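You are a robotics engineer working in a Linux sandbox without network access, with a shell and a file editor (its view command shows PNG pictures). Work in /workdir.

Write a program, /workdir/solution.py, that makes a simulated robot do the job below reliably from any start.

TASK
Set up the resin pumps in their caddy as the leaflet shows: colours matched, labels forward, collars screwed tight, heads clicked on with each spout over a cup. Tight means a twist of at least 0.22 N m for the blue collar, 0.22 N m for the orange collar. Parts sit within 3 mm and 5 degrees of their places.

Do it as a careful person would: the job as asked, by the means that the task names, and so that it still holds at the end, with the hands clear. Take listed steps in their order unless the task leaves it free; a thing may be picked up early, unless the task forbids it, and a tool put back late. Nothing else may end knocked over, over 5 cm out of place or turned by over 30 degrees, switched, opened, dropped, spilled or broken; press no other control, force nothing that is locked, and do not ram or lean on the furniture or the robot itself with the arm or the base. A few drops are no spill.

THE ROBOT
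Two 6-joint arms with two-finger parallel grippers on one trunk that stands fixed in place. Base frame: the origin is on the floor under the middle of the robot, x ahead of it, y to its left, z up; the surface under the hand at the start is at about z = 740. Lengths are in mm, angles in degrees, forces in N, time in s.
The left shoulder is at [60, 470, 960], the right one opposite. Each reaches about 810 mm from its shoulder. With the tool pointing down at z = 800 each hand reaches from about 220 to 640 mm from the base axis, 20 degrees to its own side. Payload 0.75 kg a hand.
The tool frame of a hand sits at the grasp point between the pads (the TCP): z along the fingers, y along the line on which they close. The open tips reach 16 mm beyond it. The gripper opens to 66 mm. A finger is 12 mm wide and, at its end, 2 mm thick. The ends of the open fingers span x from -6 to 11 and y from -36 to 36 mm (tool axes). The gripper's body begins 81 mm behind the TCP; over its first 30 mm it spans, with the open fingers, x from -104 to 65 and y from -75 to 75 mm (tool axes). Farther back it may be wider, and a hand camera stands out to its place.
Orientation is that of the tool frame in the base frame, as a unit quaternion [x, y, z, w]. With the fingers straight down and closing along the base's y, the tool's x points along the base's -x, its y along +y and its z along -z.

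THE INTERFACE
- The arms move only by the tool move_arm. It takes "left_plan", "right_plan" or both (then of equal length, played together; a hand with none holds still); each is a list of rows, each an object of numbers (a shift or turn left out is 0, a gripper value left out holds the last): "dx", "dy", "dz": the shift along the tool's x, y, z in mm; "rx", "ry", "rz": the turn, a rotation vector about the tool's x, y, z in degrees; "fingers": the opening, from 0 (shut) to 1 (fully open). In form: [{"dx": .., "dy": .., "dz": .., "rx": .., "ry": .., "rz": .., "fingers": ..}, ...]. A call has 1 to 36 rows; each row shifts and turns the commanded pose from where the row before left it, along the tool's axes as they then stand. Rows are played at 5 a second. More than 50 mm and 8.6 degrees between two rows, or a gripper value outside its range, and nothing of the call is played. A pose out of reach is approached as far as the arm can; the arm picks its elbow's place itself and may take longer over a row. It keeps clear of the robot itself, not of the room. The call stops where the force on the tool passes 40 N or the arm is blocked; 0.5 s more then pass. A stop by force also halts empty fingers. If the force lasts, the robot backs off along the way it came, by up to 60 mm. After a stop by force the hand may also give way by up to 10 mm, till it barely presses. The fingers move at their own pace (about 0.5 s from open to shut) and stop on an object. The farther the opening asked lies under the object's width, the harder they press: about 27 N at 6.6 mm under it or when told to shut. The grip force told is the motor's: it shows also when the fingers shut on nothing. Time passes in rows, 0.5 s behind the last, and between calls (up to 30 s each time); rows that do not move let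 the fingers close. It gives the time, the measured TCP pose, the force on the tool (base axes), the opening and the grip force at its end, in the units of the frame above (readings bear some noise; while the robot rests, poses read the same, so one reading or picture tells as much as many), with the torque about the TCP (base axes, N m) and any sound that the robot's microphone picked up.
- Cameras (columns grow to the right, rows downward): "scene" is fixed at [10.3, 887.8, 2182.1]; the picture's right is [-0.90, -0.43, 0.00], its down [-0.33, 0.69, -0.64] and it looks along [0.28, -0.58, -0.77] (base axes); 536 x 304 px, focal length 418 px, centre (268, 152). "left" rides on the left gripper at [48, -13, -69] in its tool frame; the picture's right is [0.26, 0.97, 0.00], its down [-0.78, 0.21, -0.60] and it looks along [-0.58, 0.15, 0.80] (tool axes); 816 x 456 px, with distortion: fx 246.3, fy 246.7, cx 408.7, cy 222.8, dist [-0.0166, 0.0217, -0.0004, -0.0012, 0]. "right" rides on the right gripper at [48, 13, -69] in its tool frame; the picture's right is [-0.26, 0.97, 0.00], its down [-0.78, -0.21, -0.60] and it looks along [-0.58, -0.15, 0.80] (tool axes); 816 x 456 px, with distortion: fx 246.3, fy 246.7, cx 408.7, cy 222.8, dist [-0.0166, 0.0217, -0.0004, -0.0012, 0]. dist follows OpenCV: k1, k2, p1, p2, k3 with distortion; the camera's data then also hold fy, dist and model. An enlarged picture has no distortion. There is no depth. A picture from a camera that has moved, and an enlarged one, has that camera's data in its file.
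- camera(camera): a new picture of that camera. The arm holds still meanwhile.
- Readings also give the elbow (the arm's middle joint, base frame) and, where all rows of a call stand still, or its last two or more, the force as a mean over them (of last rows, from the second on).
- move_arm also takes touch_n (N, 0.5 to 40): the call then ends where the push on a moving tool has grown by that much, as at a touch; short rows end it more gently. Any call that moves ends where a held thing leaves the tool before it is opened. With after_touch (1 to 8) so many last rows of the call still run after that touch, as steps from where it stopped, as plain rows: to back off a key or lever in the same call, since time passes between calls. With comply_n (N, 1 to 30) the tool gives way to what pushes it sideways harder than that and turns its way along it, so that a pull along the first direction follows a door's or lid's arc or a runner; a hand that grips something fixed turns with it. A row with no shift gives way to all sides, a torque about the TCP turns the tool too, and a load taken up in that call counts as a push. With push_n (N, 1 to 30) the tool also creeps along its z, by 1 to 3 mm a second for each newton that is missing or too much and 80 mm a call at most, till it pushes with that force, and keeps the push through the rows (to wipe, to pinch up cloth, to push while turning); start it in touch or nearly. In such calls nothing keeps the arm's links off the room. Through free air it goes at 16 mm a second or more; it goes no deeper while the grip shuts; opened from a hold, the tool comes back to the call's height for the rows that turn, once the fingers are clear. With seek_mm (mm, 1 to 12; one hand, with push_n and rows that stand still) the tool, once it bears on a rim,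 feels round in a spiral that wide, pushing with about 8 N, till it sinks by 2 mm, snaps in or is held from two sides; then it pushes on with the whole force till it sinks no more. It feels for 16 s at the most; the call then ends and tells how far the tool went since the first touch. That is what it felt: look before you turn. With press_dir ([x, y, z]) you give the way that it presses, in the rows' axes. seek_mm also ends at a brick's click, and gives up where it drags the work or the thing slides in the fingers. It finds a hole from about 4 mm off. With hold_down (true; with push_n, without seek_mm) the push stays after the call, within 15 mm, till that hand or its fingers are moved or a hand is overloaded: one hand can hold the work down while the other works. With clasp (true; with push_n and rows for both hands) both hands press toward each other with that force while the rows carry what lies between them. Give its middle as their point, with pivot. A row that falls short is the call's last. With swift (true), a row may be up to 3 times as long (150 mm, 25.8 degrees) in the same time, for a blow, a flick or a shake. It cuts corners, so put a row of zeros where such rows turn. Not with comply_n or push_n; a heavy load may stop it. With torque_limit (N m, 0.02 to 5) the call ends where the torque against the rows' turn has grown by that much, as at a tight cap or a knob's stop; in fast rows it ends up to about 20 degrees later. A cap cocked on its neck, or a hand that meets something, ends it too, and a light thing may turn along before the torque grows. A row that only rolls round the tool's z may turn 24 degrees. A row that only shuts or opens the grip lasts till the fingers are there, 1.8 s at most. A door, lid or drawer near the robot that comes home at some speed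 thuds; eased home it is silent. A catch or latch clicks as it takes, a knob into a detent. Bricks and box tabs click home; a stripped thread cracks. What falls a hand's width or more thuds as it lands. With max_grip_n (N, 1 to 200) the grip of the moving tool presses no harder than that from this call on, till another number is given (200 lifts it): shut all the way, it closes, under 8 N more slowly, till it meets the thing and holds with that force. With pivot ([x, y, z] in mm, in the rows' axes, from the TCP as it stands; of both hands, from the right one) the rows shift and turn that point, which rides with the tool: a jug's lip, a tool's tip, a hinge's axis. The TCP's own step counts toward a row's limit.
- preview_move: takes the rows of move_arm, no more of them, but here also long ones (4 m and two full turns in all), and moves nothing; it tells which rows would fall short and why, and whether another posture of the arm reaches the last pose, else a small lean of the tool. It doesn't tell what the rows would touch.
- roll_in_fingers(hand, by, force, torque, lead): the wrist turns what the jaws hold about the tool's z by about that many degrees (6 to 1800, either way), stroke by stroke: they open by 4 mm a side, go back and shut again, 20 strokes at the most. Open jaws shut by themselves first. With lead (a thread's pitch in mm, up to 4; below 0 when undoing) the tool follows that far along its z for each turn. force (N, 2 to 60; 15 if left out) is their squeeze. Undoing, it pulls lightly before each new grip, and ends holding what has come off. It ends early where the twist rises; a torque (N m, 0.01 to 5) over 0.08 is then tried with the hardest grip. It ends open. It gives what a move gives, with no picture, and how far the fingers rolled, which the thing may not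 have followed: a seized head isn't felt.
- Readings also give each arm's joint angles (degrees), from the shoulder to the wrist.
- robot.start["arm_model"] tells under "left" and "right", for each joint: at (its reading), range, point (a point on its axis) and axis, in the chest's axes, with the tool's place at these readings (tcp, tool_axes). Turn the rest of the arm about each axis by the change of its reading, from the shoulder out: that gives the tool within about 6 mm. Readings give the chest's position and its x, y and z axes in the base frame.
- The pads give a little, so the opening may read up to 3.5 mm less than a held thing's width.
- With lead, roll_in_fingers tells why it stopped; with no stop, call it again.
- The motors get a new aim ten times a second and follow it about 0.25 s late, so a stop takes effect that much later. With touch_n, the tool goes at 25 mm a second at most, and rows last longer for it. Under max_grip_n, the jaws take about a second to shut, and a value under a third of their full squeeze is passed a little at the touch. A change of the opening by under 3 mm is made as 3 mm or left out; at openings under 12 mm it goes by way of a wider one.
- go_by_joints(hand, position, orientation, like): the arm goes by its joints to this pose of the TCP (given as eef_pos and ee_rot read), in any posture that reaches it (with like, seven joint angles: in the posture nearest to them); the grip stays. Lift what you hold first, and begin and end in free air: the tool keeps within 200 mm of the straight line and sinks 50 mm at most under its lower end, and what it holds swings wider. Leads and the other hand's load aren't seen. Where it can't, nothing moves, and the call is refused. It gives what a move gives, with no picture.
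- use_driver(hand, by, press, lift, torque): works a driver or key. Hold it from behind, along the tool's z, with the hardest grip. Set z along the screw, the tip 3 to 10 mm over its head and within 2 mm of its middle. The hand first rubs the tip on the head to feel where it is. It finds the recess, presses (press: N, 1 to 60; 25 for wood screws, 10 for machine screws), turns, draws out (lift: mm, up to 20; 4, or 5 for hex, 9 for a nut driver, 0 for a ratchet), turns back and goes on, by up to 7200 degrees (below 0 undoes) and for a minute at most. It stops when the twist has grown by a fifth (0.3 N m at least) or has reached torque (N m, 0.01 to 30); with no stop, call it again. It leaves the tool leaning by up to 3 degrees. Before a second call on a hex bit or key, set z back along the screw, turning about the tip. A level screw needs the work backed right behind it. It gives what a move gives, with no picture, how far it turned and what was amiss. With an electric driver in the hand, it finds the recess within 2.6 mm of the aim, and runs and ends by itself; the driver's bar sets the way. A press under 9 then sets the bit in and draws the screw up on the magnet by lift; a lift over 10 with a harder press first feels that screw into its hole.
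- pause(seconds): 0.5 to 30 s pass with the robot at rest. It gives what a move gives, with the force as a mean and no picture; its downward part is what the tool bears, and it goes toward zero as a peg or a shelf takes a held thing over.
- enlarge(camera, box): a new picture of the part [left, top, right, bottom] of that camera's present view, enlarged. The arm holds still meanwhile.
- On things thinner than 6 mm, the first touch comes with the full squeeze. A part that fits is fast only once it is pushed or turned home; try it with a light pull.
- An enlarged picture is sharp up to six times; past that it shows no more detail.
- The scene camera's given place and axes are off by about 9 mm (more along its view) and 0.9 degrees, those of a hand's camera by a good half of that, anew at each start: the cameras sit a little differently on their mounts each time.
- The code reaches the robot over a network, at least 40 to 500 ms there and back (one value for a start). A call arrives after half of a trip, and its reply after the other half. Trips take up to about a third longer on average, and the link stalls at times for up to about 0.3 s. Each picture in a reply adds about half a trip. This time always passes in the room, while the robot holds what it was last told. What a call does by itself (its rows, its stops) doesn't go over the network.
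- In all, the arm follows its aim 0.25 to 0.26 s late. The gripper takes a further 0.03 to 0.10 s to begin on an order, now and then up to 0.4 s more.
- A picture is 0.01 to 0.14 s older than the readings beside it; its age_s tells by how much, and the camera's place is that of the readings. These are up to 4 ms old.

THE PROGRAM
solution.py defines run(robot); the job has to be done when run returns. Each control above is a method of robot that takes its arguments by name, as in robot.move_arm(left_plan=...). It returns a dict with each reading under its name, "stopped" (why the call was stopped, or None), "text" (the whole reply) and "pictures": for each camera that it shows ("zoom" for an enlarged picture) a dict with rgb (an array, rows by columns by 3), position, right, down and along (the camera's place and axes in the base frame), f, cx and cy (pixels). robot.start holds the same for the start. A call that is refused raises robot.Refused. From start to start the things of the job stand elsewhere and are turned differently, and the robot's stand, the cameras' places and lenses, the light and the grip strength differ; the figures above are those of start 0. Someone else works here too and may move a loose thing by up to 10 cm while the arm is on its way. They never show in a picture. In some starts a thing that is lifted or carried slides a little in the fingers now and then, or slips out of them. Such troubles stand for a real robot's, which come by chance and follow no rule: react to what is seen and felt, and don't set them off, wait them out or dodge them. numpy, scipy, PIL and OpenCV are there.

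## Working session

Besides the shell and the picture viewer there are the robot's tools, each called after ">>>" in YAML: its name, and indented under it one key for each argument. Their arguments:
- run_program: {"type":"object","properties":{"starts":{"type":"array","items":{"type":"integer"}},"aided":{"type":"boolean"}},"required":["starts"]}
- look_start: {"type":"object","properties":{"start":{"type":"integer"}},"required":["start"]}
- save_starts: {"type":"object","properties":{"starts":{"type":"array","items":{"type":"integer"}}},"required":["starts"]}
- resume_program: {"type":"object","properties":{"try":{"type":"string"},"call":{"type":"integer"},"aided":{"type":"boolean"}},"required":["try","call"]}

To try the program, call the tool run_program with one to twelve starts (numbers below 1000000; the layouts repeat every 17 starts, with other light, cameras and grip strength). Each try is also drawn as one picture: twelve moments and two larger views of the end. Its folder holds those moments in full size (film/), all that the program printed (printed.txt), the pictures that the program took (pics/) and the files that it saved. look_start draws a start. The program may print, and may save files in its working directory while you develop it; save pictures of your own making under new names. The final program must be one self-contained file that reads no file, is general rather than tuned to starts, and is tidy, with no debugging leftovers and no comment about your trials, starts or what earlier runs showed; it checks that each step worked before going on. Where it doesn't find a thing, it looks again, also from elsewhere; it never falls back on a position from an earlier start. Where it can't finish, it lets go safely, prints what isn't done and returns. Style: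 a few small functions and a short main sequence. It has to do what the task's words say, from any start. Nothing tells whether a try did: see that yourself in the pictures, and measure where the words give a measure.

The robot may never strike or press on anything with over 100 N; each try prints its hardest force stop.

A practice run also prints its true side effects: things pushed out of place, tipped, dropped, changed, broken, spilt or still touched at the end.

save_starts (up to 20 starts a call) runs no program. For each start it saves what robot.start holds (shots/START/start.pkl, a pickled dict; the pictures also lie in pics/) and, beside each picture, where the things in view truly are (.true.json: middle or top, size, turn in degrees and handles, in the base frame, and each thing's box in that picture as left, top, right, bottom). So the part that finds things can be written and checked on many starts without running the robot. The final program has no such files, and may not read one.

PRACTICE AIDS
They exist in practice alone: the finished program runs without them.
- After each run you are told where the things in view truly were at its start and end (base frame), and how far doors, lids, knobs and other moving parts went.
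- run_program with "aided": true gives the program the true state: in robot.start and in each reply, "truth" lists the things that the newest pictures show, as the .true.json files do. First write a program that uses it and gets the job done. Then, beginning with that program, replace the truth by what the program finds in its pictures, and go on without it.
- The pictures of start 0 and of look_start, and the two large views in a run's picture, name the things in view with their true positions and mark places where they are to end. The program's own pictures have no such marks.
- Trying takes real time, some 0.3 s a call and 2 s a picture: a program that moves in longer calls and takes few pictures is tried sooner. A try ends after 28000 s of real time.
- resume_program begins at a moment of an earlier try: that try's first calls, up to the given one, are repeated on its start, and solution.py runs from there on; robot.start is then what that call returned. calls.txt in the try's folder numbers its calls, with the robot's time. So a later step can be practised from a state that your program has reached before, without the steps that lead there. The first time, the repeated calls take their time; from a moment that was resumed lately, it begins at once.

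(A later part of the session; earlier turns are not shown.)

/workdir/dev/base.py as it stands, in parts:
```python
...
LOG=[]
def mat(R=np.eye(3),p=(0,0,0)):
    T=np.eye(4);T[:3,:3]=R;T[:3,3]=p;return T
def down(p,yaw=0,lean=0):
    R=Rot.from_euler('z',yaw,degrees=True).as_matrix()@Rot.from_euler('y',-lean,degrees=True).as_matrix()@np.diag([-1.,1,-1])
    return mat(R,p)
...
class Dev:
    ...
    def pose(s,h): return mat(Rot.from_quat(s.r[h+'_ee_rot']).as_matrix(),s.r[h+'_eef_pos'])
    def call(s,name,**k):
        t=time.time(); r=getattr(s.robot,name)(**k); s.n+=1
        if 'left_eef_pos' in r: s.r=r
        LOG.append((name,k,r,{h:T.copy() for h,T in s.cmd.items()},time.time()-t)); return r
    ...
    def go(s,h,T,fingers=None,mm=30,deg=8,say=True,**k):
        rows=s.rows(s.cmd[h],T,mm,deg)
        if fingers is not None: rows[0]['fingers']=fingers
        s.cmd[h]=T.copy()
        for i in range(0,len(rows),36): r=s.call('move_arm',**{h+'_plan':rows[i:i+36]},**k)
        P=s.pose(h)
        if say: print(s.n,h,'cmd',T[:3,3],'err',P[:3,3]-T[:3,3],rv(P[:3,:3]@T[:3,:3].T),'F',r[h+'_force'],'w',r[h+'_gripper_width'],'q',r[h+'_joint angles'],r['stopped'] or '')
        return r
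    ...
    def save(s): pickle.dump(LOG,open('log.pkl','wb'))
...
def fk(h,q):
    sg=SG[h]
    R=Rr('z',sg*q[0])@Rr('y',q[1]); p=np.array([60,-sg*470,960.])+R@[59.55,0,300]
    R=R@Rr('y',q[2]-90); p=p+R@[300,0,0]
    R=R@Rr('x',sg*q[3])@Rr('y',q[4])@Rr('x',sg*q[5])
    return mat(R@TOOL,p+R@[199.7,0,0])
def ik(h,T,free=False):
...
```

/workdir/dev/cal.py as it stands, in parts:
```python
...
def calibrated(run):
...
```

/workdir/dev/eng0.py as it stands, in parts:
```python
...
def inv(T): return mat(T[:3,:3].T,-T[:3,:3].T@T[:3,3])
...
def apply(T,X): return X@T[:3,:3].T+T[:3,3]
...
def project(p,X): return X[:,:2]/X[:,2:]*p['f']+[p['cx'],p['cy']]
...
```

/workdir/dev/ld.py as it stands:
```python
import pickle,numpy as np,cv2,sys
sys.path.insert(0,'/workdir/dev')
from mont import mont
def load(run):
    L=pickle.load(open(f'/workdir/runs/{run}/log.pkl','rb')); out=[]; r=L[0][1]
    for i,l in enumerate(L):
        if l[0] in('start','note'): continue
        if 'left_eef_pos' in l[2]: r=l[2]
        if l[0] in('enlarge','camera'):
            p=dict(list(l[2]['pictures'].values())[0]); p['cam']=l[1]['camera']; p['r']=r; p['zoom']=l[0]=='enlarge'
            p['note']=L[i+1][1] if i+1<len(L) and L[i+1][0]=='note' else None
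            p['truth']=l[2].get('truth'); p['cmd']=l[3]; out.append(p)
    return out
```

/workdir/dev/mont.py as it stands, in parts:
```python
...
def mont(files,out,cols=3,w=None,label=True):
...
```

View /workdir/v/a.png

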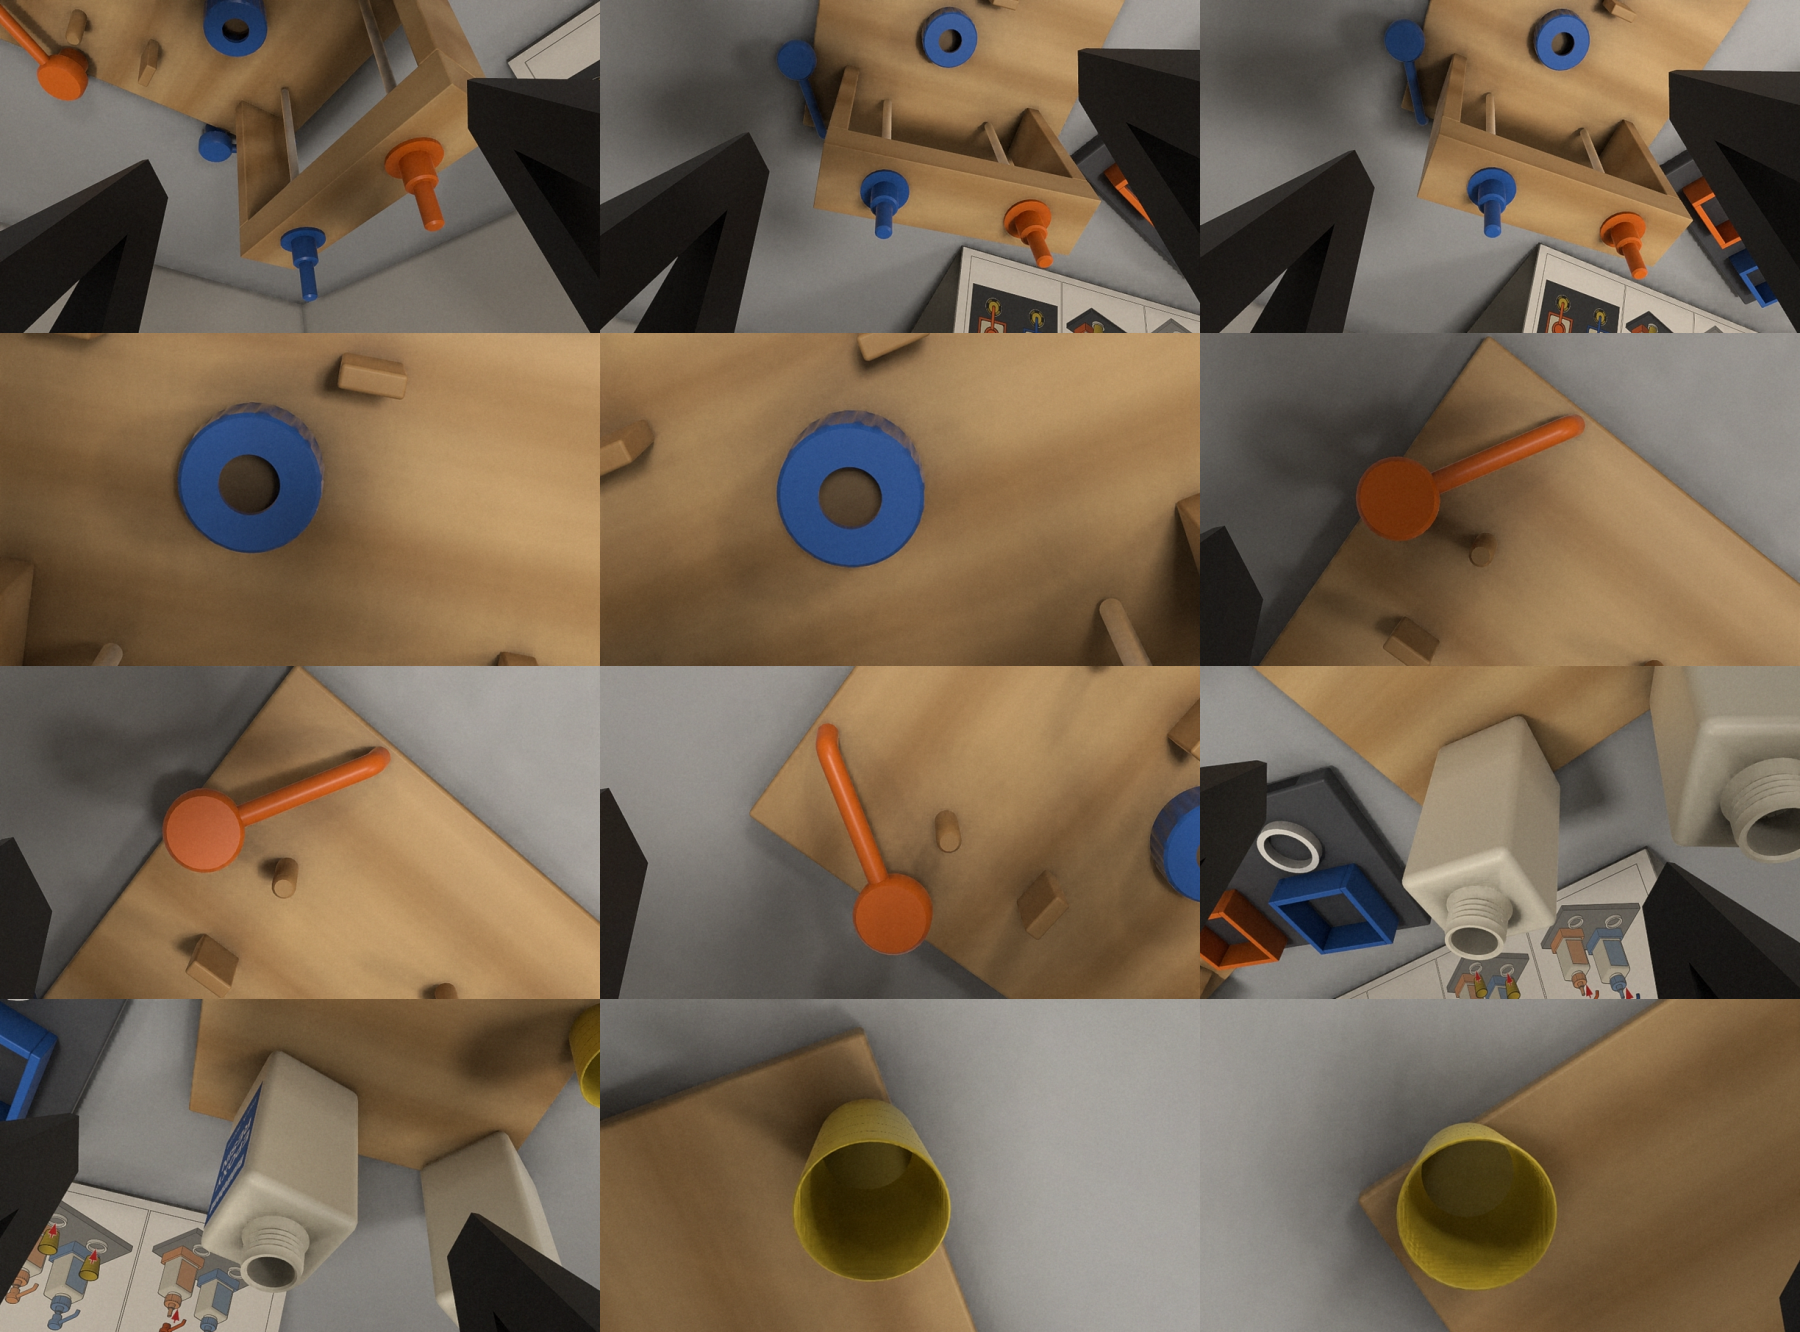

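View /workdir/v/b.png

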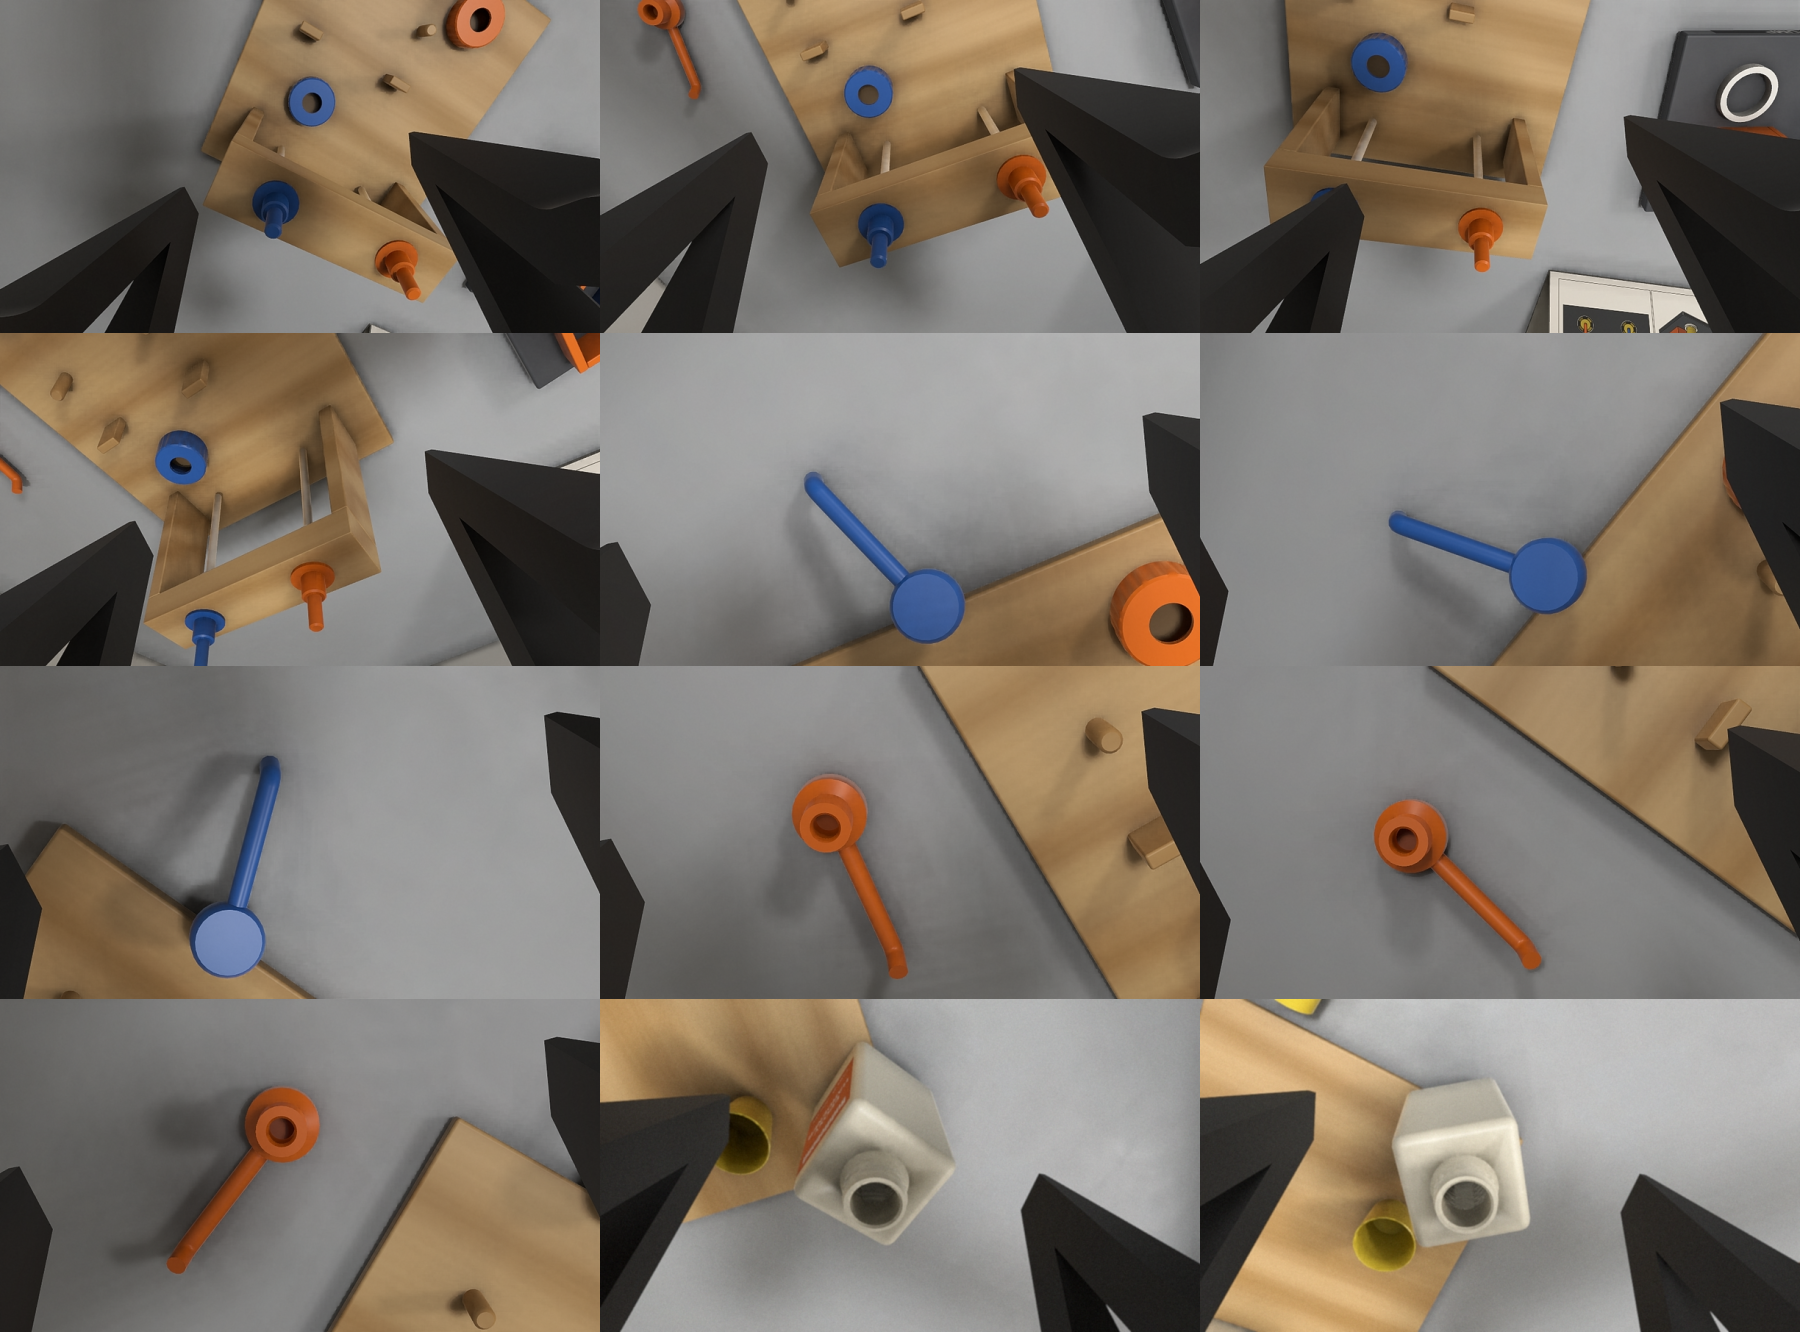

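```bash
cd /workdir/dev; cat > t6.py <<'E'
import pickle,numpy as np
from base import *
np.set_printoptions(precision=2,suppress=True,linewidth=200)
for run in('005_start14','005_start1','005_start16','007_start14'):
  L=pickle.load(open(f'/workdir/runs/{run}/log.pkl','rb'))
  for h in('left','right'):
    prev=None;A=[];E=[];G=[]
    for l in L:
        if l[0]=='move_arm' and h+'_plan' in l[1]:
            r=l[2];T=mat(Rot.from_quat(r[h+'_ee_rot']).as_matrix(),r[h+'_eef_pos']);q=ik(h,T,True);qc=ik(h,l[3][h],True)
            row=l[1][h+'_plan'][-1];v=[row.get(k,0) for k in('dx','dy','dz','rx','ry','rz')]
            Tp=l[3][h]@np.linalg.inv(mat(Rot.from_rotvec(v[3:],degrees=True).as_matrix(),v[:3]))
            dq=qc-ik(h,Tp,True)
            if 'short' in r['text']: break
            A.append(dq);E.append(qc-q);G.append(q)
    A,E,G=map(np.array,(A,E,G))
    print(run,h,len(A))
    for j in range(6):
        p=A[:,j]>.5;m=A[:,j]<-.5
        print('  j',j,'plus %.2f+-%.2f (%d)'%(E[p,j].mean(),E[p,j].std(),p.sum()),'minus %.2f+-%.2f (%d)'%(E[m,j].mean(),E[m,j].std(),m.sum()))
E
python3 t6.py 2>/dev/null
```

```text
005_start14 left 42
  j 0 plus 0.23+-0.22 (18) minus 0.33+-0.54 (14)
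  j 1 plus 0.47+-0.51 (21) minus -1.01+-0.33 (10)
  j 2 plus 0.56+-0.53 (11) minus -0.97+-0.71 (21)
  j 3 plus -0.28+-0.33 (13) minus -0.57+-0.39 (16)
  j 4 plus 0.40+-0.39 (20) minus -0.37+-0.33 (12)
  j 5 plus 0.66+-0.29 (18) minus -0.01+-0.66 (21)
005_start14 right 47
  j 0 plus 0.18+-0.39 (18) minus -0.18+-0.26 (18)
  j 1 plus 0.09+-0.56 (17) minus -1.03+-0.48 (22)
  j 2 plus 0.68+-0.48 (26) minus -0.14+-1.00 (17)
  j 3 plus 0.34+-0.32 (20) minus -0.02+-0.37 (15)
  j 4 plus -0.24+-0.60 (16) minus -0.42+-0.30 (20)
  j 5 plus 0.47+-0.24 (17) minus -0.44+-0.39 (26)
005_start1 left 39
  j 0 plus 0.13+-0.14 (12) minus 0.25+-0.57 (17)
  j 1 plus 1.01+-0.28 (15) minus -0.54+-0.46 (14)
  j 2 plus 0.01+-0.49 (15) minus -1.37+-0.56 (16)
  j 3 plus -0.07+-0.12 (12) minus -0.54+-0.26 (15)
  j 4 plus 0.52+-0.41 (21) minus 0.14+-0.33 (13)
  j 5 plus 0.52+-0.22 (15) minus -0.06+-0.58 (21)
005_start1 right 48
  j 0 plus 0.15+-0.17 (22) minus -0.20+-0.22 (20)
  j 1 plus 0.21+-0.33 (20) minus -0.70+-0.40 (19)
  j 2 plus 0.30+-0.30 (19) minus -0.60+-0.54 (20)
  j 3 plus 0.16+-0.42 (16) minus -0.21+-0.39 (17)
  j 4 plus 0.10+-0.31 (18) minus -0.07+-0.25 (22)
  j 5 plus 0.44+-0.26 (19) minus -0.34+-0.25 (25)
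005_start16 left 42
  j 0 plus 0.28+-0.18 (18) minus 0.25+-0.46 (18)
  j 1 plus 0.60+-0.59 (17) minus -0.66+-0.41 (11)
  j 2 plus 0.04+-0.46 (16) minus -0.74+-1.16 (18)
  j 3 plus -0.15+-0.23 (11) minus -0.34+-0.34 (17)
  j 4 plus 0.44+-0.67 (18) minus 0.07+-0.30 (16)
  j 5 plus 0.60+-0.25 (14) minus -0.06+-0.53 (25)
005_start16 right 48
  j 0 plus 0.34+-0.20 (21) minus -0.06+-0.28 (18)
  j 1 plus 0.18+-0.46 (18) minus -1.00+-0.52 (18)
  j 2 plus 0.52+-0.50 (20) minus -0.54+-0.82 (20)
  j 3 plus 0.12+-0.35 (16) minus -0.13+-0.40 (17)
  j 4 plus 0.07+-0.46 (20) minus -0.33+-0.30 (19)
  j 5 plus 0.34+-0.26 (21) minus -0.38+-0.40 (23)
007_start14 left 15
  j 0 plus 0.24+-0.20 (6) minus 0.35+-0.63 (6)
  j 1 plus 0.19+-0.52 (8) minus -0.81+-0.54 (4)
  j 2 plus 0.53+-0.75 (6) minus -0.19+-1.01 (7)
  j 3 plus -0.18+-0.37 (6) minus -0.55+-0.11 (4)
  j 4 plus 0.10+-0.47 (6) minus -0.41+-0.36 (7)
  j 5 plus 0.79+-0.30 (6) minus -0.23+-0.71 (9)
007_start14 right 27
  j 0 plus 0.06+-0.16 (7) minus -0.16+-0.17 (8)
  j 1 plus 0.16+-0.19 (6) minus -0.86+-0.35 (6)
  j 2 plus 0.67+-0.46 (8) minus -0.22+-0.53 (6)
  j 3 plus 0.40+-0.06 (4) minus 0.31+-0.11 (4)
  j 4 plus -0.18+-0.39 (8) minus -0.47+-0.18 (6)
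  j 5 plus 0.25+-0.20 (8) minus -0.59+-0.19 (15)
```

```bash
cd /workdir; cat dev/base.py > solution.py; cat >> solution.py <<'E'
def run(robot):
    np.set_printoptions(precision=2,suppress=True,linewidth=200)
    d=Dev(robot);h='right'
    d.go('left',down([250,500,1050]),say=False)
    for P in (down([330,-100,930],40,0),down([560,-380,930],0,15)):
        d.go(h,P,say=False)
        q0=ik(h,P,True)
        for a in list(np.arange(1,9)*.2)+list(np.arange(7,-9,-1)*.2)+list(np.arange(-7,1)*.2)+[1,1,-1,-1,.5,0,3,0,-3,0]:
            d.go(h,fk(h,q0+a),say=False)
            LOG.append(('note',(a,ik(h,d.pose(h),True)-q0,d.r[h+'_force'],d.r[h+'_ft_torque'],d.r['time'])))
    # cross the wrist singularity by rows
    qa=np.array([10,10,100,30,50,20.]);qb=np.array([20,20,110,-40,-40,60.])
    d.go(h,fk(h,qa))
    for A,B in((qa,qb),(qb,qa)):
        rows=[];C=d.cmd[h]
        for t in np.linspace(0,1,25)[1:]:
            T=fk(h,A+(B-A)*t);rows+=d.rows(C,T,48,8.4);C=T
        r=d.call('move_arm',right_plan=rows);d.cmd[h]=C
        print(B,r[h+'_joint angles'],r['time'],r['stopped'])
    for B in(qb,qa,np.array([30,-10,90,120,60,-100.])):
        T=fk(h,B)
        r=d.call('go_by_joints',hand=h,position=T[:3,3].tolist(),orientation=Rot.from_matrix(T[:3,:3]).as_quat().tolist(),like=[B[0],B[1],0,*B[2:]])
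        print(B,r[h+'_joint angles'],r['time'],r['stopped'],d.pose(h)[:3,3]-T[:3,3]);d.cmd[h]=T
    print(r['text'])
    d.save()
E
```

```text
(no output)
```

>>> run_program:
  starts: [14]

```text
start 14: the program crashed; ended at 95 s after 92 calls; force stops 0; side effects: none; picture: runs/008_start14/film.png
truly, at the start (base frame, mm): pump caddy middle [564.0, -98.0, 760.0], turned -110.0 degrees; square resin bottle middle [593.0, 119.0, 812.0], turned -13.0 degrees; blue pump middle [605.0, -387.0, 830.0], turned -81.0 degrees; dosing cup middle [407.0, 82.0, 769.0], turned -62.0 degrees; square hardener bottle middle [604.0, 245.0, 812.0], turned 53.0 degrees; orange pump middle [593.0, -308.0, 830.0], turned -81.0 degrees; dosing cup middle [499.0, 251.0, 769.0], turned 75.0 degrees; blue collar middle [544.0, -366.0, 757.0], turned 169.0 degrees; blue pump head middle [619.0, -442.0, 753.0], turned 125.0 degrees; orange collar middle [456.0, -304.0, 757.0], turned -81.0 degrees; orange pump head middle [463.0, -448.0, 758.0], turned -112.0 degrees; pump board middle [525.0, -359.0, 806.0], turned -81.0 degrees; bottle board middle [505.0, 155.0, 744.0], turned -88.0 degrees
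truly, at the end (base frame, mm): pump caddy middle [564.0, -98.0, 760.0], turned -110.0 degrees; square resin bottle middle [593.0, 119.0, 812.0], turned -13.0 degrees; dosing cup middle [407.0, 82.0, 769.0], turned -62.0 degrees; square hardener bottle middle [604.0, 245.0, 812.0], turned 53.0 degrees; dosing cup middle [499.0, 251.0, 769.0], turned 75.0 degrees; blue collar middle [544.0, -366.0, 757.0], turned 169.0 degrees; blue pump head middle [619.0, -442.0, 753.0], turned 125.0 degrees; orange collar middle [456.0, -304.0, 757.0], turned -81.0 degrees; orange pump head middle [463.0, -448.0, 758.0], turned -112.0 degrees; pump board middle [525.0, -359.0, 806.0], turned -81.0 degrees; leaflet middle [805.0, -54.0, 873.0], turned -88.0 degrees
88 right cmd [ 507.57 -313.41  974.1 ] err [ 0.53  2.71 -7.8 ] [-0.19  0.9   0.44] F [9.4, 1.8, -0.8] w 66.0 q [10.3, 11.1, 0.0, 99.7, 30.0, 50.1, 19.8] 
[ 20.  20. 110. -40. -40.  60.] [19.6, 20.0, 0.0, 109.5, -40.0, -39.7, 59.9] 87.0 None
[ 10.  10. 100.  30.  50.  20.] [10.1, 11.2, 0.0, 100.3, 30.1, 50.2, 20.0] 92.3 None
[ 20.  20. 110. -40. -40.  60.] [20.4, 20.2, 0.0, 110.2, -40.0, -39.3, 59.5] 94.9 None [-1.45  1.63 -5.7 ]
Traceback (most recent call last):
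  File "solution.py", line 106, in run
    r=d.call('go_by_joints',hand=h,position=T[:3,3].tolist(),orientation=Rot.from_matrix(T[:3,:3]).as_quat().tolist(),like=[B[0],B[1],0,*B[2:]])
  File "solution.py", line 17, in call
    t=time.time(); r=getattr(s.robot,name)(**k); s.n+=1
                     ~~~~~~~~~~~~~~~~~~~~~^^^^^
Refused: it found no way there; nothing moved
```

```bash
cd /workdir; cat dev/base.py > solution.py; cat >> solution.py <<'E'
def run(robot):
    np.set_printoptions(precision=2,suppress=True,linewidth=200)
    d=Dev(robot);h='right'
    d.go('left',down([250,500,1050]),say=False)
    for P in (down([330,-100,930],40,0),down([560,-380,930],0,15)):
        d.go(h,P,say=False)
        q0=ik(h,P,True)
        for a in list(np.arange(1,9)*.2)+list(np.arange(7,-9,-1)*.2)+list(np.arange(-7,1)*.2)+[1,1,-1,-1,.5,0,3,0,-3,0]:
            d.go(h,fk(h,q0+a),say=False)
            LOG.append(('note',(a,ik(h,d.pose(h),True)-q0,d.r[h+'_force'],d.r[h+'_ft_torque'],d.r['time'])))
    d.save()
E
```

```text
(no output)
```

>>> run_program:
  starts: [14]
  aided: true

```text
start 14: the program ran to its end; ended at 79 s after 87 calls; force stops 0; side effects: none; picture: runs/009_start14/film.png
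truly, at the start (base frame, mm): pump caddy middle [564.0, -98.0, 760.0], turned -110.0 degrees; square resin bottle middle [593.0, 119.0, 812.0], turned -13.0 degrees; blue pump middle [605.0, -387.0, 830.0], turned -81.0 degrees; dosing cup middle [407.0, 82.0, 769.0], turned -62.0 degrees; square hardener bottle middle [604.0, 245.0, 812.0], turned 53.0 degrees; orange pump middle [593.0, -308.0, 830.0], turned -81.0 degrees; dosing cup middle [499.0, 251.0, 769.0], turned 75.0 degrees; blue collar middle [544.0, -366.0, 757.0], turned 169.0 degrees; blue pump head middle [619.0, -442.0, 753.0], turned 125.0 degrees; orange collar middle [456.0, -304.0, 757.0], turned -81.0 degrees; orange pump head middle [463.0, -448.0, 758.0], turned -112.0 degrees; pump board middle [525.0, -359.0, 806.0], turned -81.0 degrees; bottle board middle [505.0, 155.0, 744.0], turned -88.0 degrees
truly, at the end (base frame, mm): pump caddy middle [564.0, -98.0, 760.0], turned -110.0 degrees; square resin bottle middle [593.0, 119.0, 812.0], turned -13.0 degrees; blue pump middle [605.0, -387.0, 830.0], turned -81.0 degrees; dosing cup middle [407.0, 82.0, 769.0], turned -62.0 degrees; square hardener bottle middle [604.0, 245.0, 812.0], turned 53.0 degrees; orange pump middle [593.0, -308.0, 830.0], turned -81.0 degrees; dosing cup middle [499.0, 251.0, 769.0], turned 75.0 degrees; blue collar middle [544.0, -366.0, 757.0], turned 169.0 degrees; blue pump head middle [619.0, -442.0, 753.0], turned 125.0 degrees; orange collar middle [456.0, -304.0, 757.0], turned -81.0 degrees; orange pump head middle [463.0, -448.0, 758.0], turned -112.0 degrees; pump board middle [525.0, -359.0, 806.0], turned -81.0 degrees; leaflet middle [805.0, -54.0, 873.0], turned -88.0 degrees
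```

```bash
cd /workdir; python3 -c "
import pickle,numpy as np
np.set_printoptions(precision=2,suppress=True,linewidth=200,floatmode='fixed')
L=pickle.load(open('runs/009_start14/log.pkl','rb'))
for l in L:
    if l[0]=='note': a,q,F,T,t=l[1];print('%5.1f'%a,a-q,F,round(t,1))
"
```

```text
  0.2 [ 0.34  0.22 -0.08  0.59 -0.21 -0.15] [-3.1, -4.1, -0.2] 7.2
  0.4 [ 0.29  0.07  0.24  0.59 -0.07  0.01] [1.1, 0.3, 1.6] 7.9
  0.6 [ 0.12  0.11  0.25  0.74 -0.18 -0.04] [-0.5, -2.1, 1.8] 8.7
  0.8 [ 0.22  0.29  0.26  0.57 -0.08  0.06] [-0.7, -2.1, 2.2] 9.5
  1.0 [ 0.03  0.16  0.45  0.81 -0.27 -0.04] [-0.9, -1.3, 1.0] 10.3
  1.2 [-0.03  0.15  0.48  0.85 -0.29 -0.05] [-0.2, -0.3, 2.0] 11.1
  1.4 [0.15 0.22 0.16 0.70 0.08 0.02] [0.2, -1.3, 1.6] 11.9
  1.6 [ 0.09  0.14  0.32  0.69 -0.25  0.01] [-2.4, -4.5, 0.9] 12.7
  1.4 [-0.13 -0.17  0.09  0.61 -0.53 -0.24] [-3.0, -4.1, -0.4] 13.4
  1.2 [-0.31 -0.37  0.20  0.43 -0.62 -0.43] [-3.5, -4.8, -0.4] 14.3
  1.0 [-0.54 -0.67  0.09  0.63 -0.67 -0.66] [-2.3, -2.9, -2.2] 15.1
  0.8 [-0.46 -0.84 -0.11  0.49 -0.65 -0.60] [-2.0, -2.0, -3.0] 15.9
  0.6 [-0.45 -0.99 -0.19  0.59 -0.23 -0.67] [1.2, 4.4, -3.4] 16.6
  0.4 [-0.40 -1.06 -0.02  0.51 -0.18 -0.77] [4.1, 6.9, -1.3] 17.4
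  0.2 [-0.35 -1.17  0.19  0.36 -0.62 -0.73] [-0.7, -0.7, -2.2] 18.2
  0.0 [-0.35 -1.16 -0.13  0.35 -0.05 -0.68] [3.2, 6.6, -2.3] 19.0
 -0.2 [-0.39 -1.32 -0.23  0.65 -0.29 -0.51] [1.2, 2.4, -3.1] 19.9
 -0.4 [-0.42 -1.50 -0.06  0.56 -0.53 -0.56] [0.9, 1.6, -3.7] 20.7
 -0.6 [-0.32 -1.49  0.28  0.46 -0.72 -0.64] [1.5, 4.4, -3.0] 21.4
 -0.8 [-0.40 -1.06 -0.01  0.42 -0.19 -0.76] [3.5, 6.8, -2.0] 22.2
 -1.0 [-0.49 -1.21 -0.11  0.62 -0.37 -0.56] [1.9, 3.0, -2.9] 23.0
 -1.2 [-0.55 -1.40 -0.07  0.44 -0.55 -0.62] [-0.1, 1.5, -4.1] 23.8
 -1.4 [-0.39 -1.57  0.01  0.23 -0.64 -0.46] [1.2, 1.4, -4.2] 24.6
 -1.6 [-0.45 -1.52 -0.09  0.54 -0.42 -0.66] [0.8, 1.2, -3.4] 25.4
 -1.4 [-0.16 -1.19 -0.05  0.73  0.23 -0.37] [6.3, 7.8, -2.0] 26.1
 -1.2 [ 0.05 -0.98  0.17  0.57  0.07 -0.17] [2.7, 2.9, -2.0] 26.9
 -1.0 [ 0.21 -0.79  0.28  0.61 -0.08 -0.00] [5.1, 5.2, 0.7] 27.7
 -0.8 [ 0.16 -0.60  0.16  0.73  0.10  0.12] [4.3, 5.4, 0.7] 28.5
 -0.6 [ 0.13 -0.41  0.36  0.54 -0.27  0.05] [0.5, -0.1, 0.1] 29.3
 -0.4 [ 0.04 -0.22  0.55  0.78 -0.22  0.10] [1.7, 1.4, 1.7] 30.0
 -0.2 [ 0.24 -0.06  0.65  0.72 -0.27 -0.03] [-0.5, -1.3, 0.7] 30.8
  0.0 [ 0.21  0.11  0.44  0.73  0.09 -0.01] [0.8, -0.5, 2.6] 31.6
  1.0 [ 0.20 -0.08  1.02  0.79 -0.44  0.03] [0.5, 0.2, 1.9] 32.4
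  1.0 [ 0.17 -0.09  0.95  0.65 -0.55 -0.11] [0.7, -0.4, 1.5] 33.2
 -1.0 [-0.23 -1.48 -0.20  0.35 -0.38 -0.48] [0.1, 1.6, -3.5] 34.2
 -1.0 [-0.25 -1.48 -0.13  0.42 -0.36 -0.51] [0.5, 1.5, -3.9] 35.0
  0.5 [ 0.20 -0.04  0.80  0.69 -0.22 -0.08] [0.6, 1.2, 2.1] 35.7
  0.0 [-0.35 -0.60  0.22  0.49 -0.36 -0.71] [0.0, 2.0, 0.3] 36.5
  3.0 [ 0.33  0.42 -0.03  0.86  0.27  0.36] [-0.4, 1.7, 2.1] 37.5
  0.0 [-0.04 -1.20 -0.81  0.39  0.09 -0.28] [0.6, 2.7, -3.8] 38.5
 -3.0 [-0.32 -0.68 -1.44  0.29  0.06 -0.76] [1.0, 1.0, -2.5] 39.5
  0.0 [0.11 0.00 0.17 0.70 0.21 0.15] [0.5, 0.2, 1.9] 40.4
  0.2 [ 0.23  0.31 -0.37 -0.35  0.11  0.46] [-4.0, -1.4, 0.9] 44.4
  0.4 [ 0.41  0.23 -0.15 -0.40  0.04  0.63] [-4.2, -1.2, 0.6] 45.2
  0.6 [ 0.50  0.20  0.11 -0.38  0.09  0.79] [0.1, -1.0, 3.3] 46.0
  0.8 [ 0.57  0.22  0.25 -0.54  0.01  0.91] [-1.0, -0.7, 2.2] 46.7
  1.0 [ 0.14 -0.02  0.48 -0.17 -0.37  0.52] [-3.6, -2.1, 0.8] 47.5
  1.2 [ 0.26  0.27 -0.01 -0.08  0.23  0.32] [2.4, -0.3, 2.7] 48.3
  1.4 [ 0.48  0.08  0.36 -0.48 -0.17  0.46] [-3.2, -1.4, 1.9] 49.1
  1.6 [ 0.29  0.08  0.41 -0.19 -0.57  0.24] [-1.6, -1.6, 1.3] 50.0
  1.4 [ 0.03 -0.17  0.21 -0.18 -0.52 -0.11] [-5.0, -0.8, 0.6] 50.8
  1.2 [-0.12 -0.31 -0.06 -0.60 -0.33  0.29] [-2.7, 0.1, -0.1] 51.5
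  1.0 [-0.36 -0.57 -0.06 -0.19 -0.32  0.13] [-0.3, 0.0, -1.8] 52.3
  0.8 [-0.15 -0.71 -0.17 -0.34 -0.32 -0.15] [-2.3, 0.1, -1.8] 53.1
  0.6 [-0.06 -0.89  0.15 -0.62 -0.59 -0.01] [-3.8, 0.5, -1.3] 53.9
  0.4 [-0.22 -1.14  0.25 -0.38 -0.76 -0.13] [-1.4, -0.3, -3.4] 54.7
  0.2 [-0.23 -1.33  0.03 -0.45 -0.28 -0.21] [4.7, 1.6, -2.1] 55.5
  0.0 [-0.21 -1.48  0.06 -0.62 -0.40 -0.20] [0.3, 1.1, -4.8] 56.3
 -0.2 [-0.35 -1.44 -0.14 -0.17 -0.27 -0.39] [2.8, 1.2, -3.1] 57.0
 -0.4 [-0.33 -1.20 -0.28 -0.45 -0.00 -0.45] [5.3, 1.7, -2.2] 57.8
 -0.6 [-0.47 -1.35 -0.23 -0.13 -0.38 -0.57] [1.9, 1.4, -4.3] 58.7
 -0.8 [-0.45 -1.26 -0.35 -0.18 -0.15 -0.74] [2.6, 1.8, -3.1] 59.5
 -1.0 [-0.33 -1.24 -0.10 -0.55 -0.27 -0.07] [5.6, 2.3, -2.8] 60.3
 -1.2 [-0.22 -1.32 -0.38 -0.68 -0.28  0.13] [2.4, 0.7, -3.5] 61.2
 -1.4 [-0.43 -1.33 -0.41 -0.26 -0.36 -0.11] [1.6, -0.1, -5.3] 61.9
 -1.6 [-0.40 -1.23 -0.55 -0.42 -0.45 -0.20] [0.6, -0.1, -3.7] 62.7
 -1.4 [-0.23 -1.01 -0.33 -0.03 -0.21 -0.23] [1.6, 1.2, -2.8] 63.5
 -1.2 [-0.01 -0.79 -0.11 -0.49  0.07  0.16] [5.7, 1.6, -0.5] 64.3
 -1.0 [ 0.18 -0.59  0.10 -0.28  0.25  0.34] [4.8, 1.1, 0.6] 65.1
 -0.8 [ 0.39 -0.38  0.26 -0.37 -0.17  0.58] [-2.0, -1.1, 0.4] 65.8
 -0.6 [ 0.24 -0.18  0.16 -0.09  0.08  0.38] [3.3, 0.4, 1.8] 66.6
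 -0.4 [ 0.32  0.03  0.26 -0.16  0.19  0.58] [1.4, -0.5, 2.9] 67.4
 -0.2 [ 0.25 -0.04  0.43 -0.10 -0.01  0.11] [-1.6, -1.0, 1.8] 68.2
  0.0 [ 0.33 -0.09  0.63 -0.27 -0.20  0.24] [-1.6, -0.8, 2.5] 69.0
  1.0 [ 0.10  0.13  0.77  0.15 -0.15  0.35] [0.3, -0.1, 2.3] 69.8
  1.0 [ 0.10  0.11  0.72  0.12 -0.19  0.36] [1.5, -0.3, 2.9] 70.5
 -1.0 [-0.15 -1.53  0.40 -0.65 -0.93 -0.27] [1.6, 0.9, -4.5] 71.5
 -1.0 [-0.12 -1.50  0.44 -0.63 -0.88 -0.25] [0.9, -0.2, -3.6] 72.3
  0.5 [ 0.24 -0.02  1.02 -0.13 -0.63  0.53] [0.4, -0.6, 1.6] 73.3
  0.0 [-0.20 -0.54  0.41 -0.46 -0.67  0.24] [-1.3, -0.3, -0.8] 74.1
  3.0 [ 0.38 -0.25  1.22 -0.13 -0.56  0.44] [-0.4, -0.7, 2.9] 75.3
  0.0 [-0.17 -1.58  0.21 -0.62 -0.93 -0.15] [2.9, 1.3, -3.2] 76.4
 -3.0 [-0.14 -1.81  0.71 -0.72 -0.86 -0.19] [0.0, 0.7, -3.7] 77.6
  0.0 [ 0.26  0.18  0.46  0.06 -0.01  0.25] [0.7, 0.0, 2.8] 78.8
```

```bash
cd /workdir/dev; cat > t5.py <<'E'
from cal import *
P=calibrated('007_start14');Q=calibrated('005_start16')
b=lambda p:np.ascontiguousarray(p['rgb'][...,::-1])
def grid(p):
    im=b(p);T=inv(p['C'])@p['tool']['right']
    def line(a,c,col):
        uv=project(p,apply(T,np.array([a,c],float)));cv2.line(im,tuple(uv[0].astype(int)),tuple(uv[1].astype(int)),col,1)
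    for z in range(-200,1,50): line([-150,0,z],[100,0,z],(0,255,0))
    for x in range(-150,101,50): line([x,0,-200],[x,0,0],(0,0,255) if x else (255,0,0))
    return im
mont([grid(P[i]) for i in range(25,41,2)],'/workdir/v/a.png',2,816)
mont([b(Q[i]) for i in (46,47,48,52,53,54,85,87,91,93,88,94)],'/workdir/v/b.png',3,600)
E
python3 t5.py
```

```text
(no output)
```

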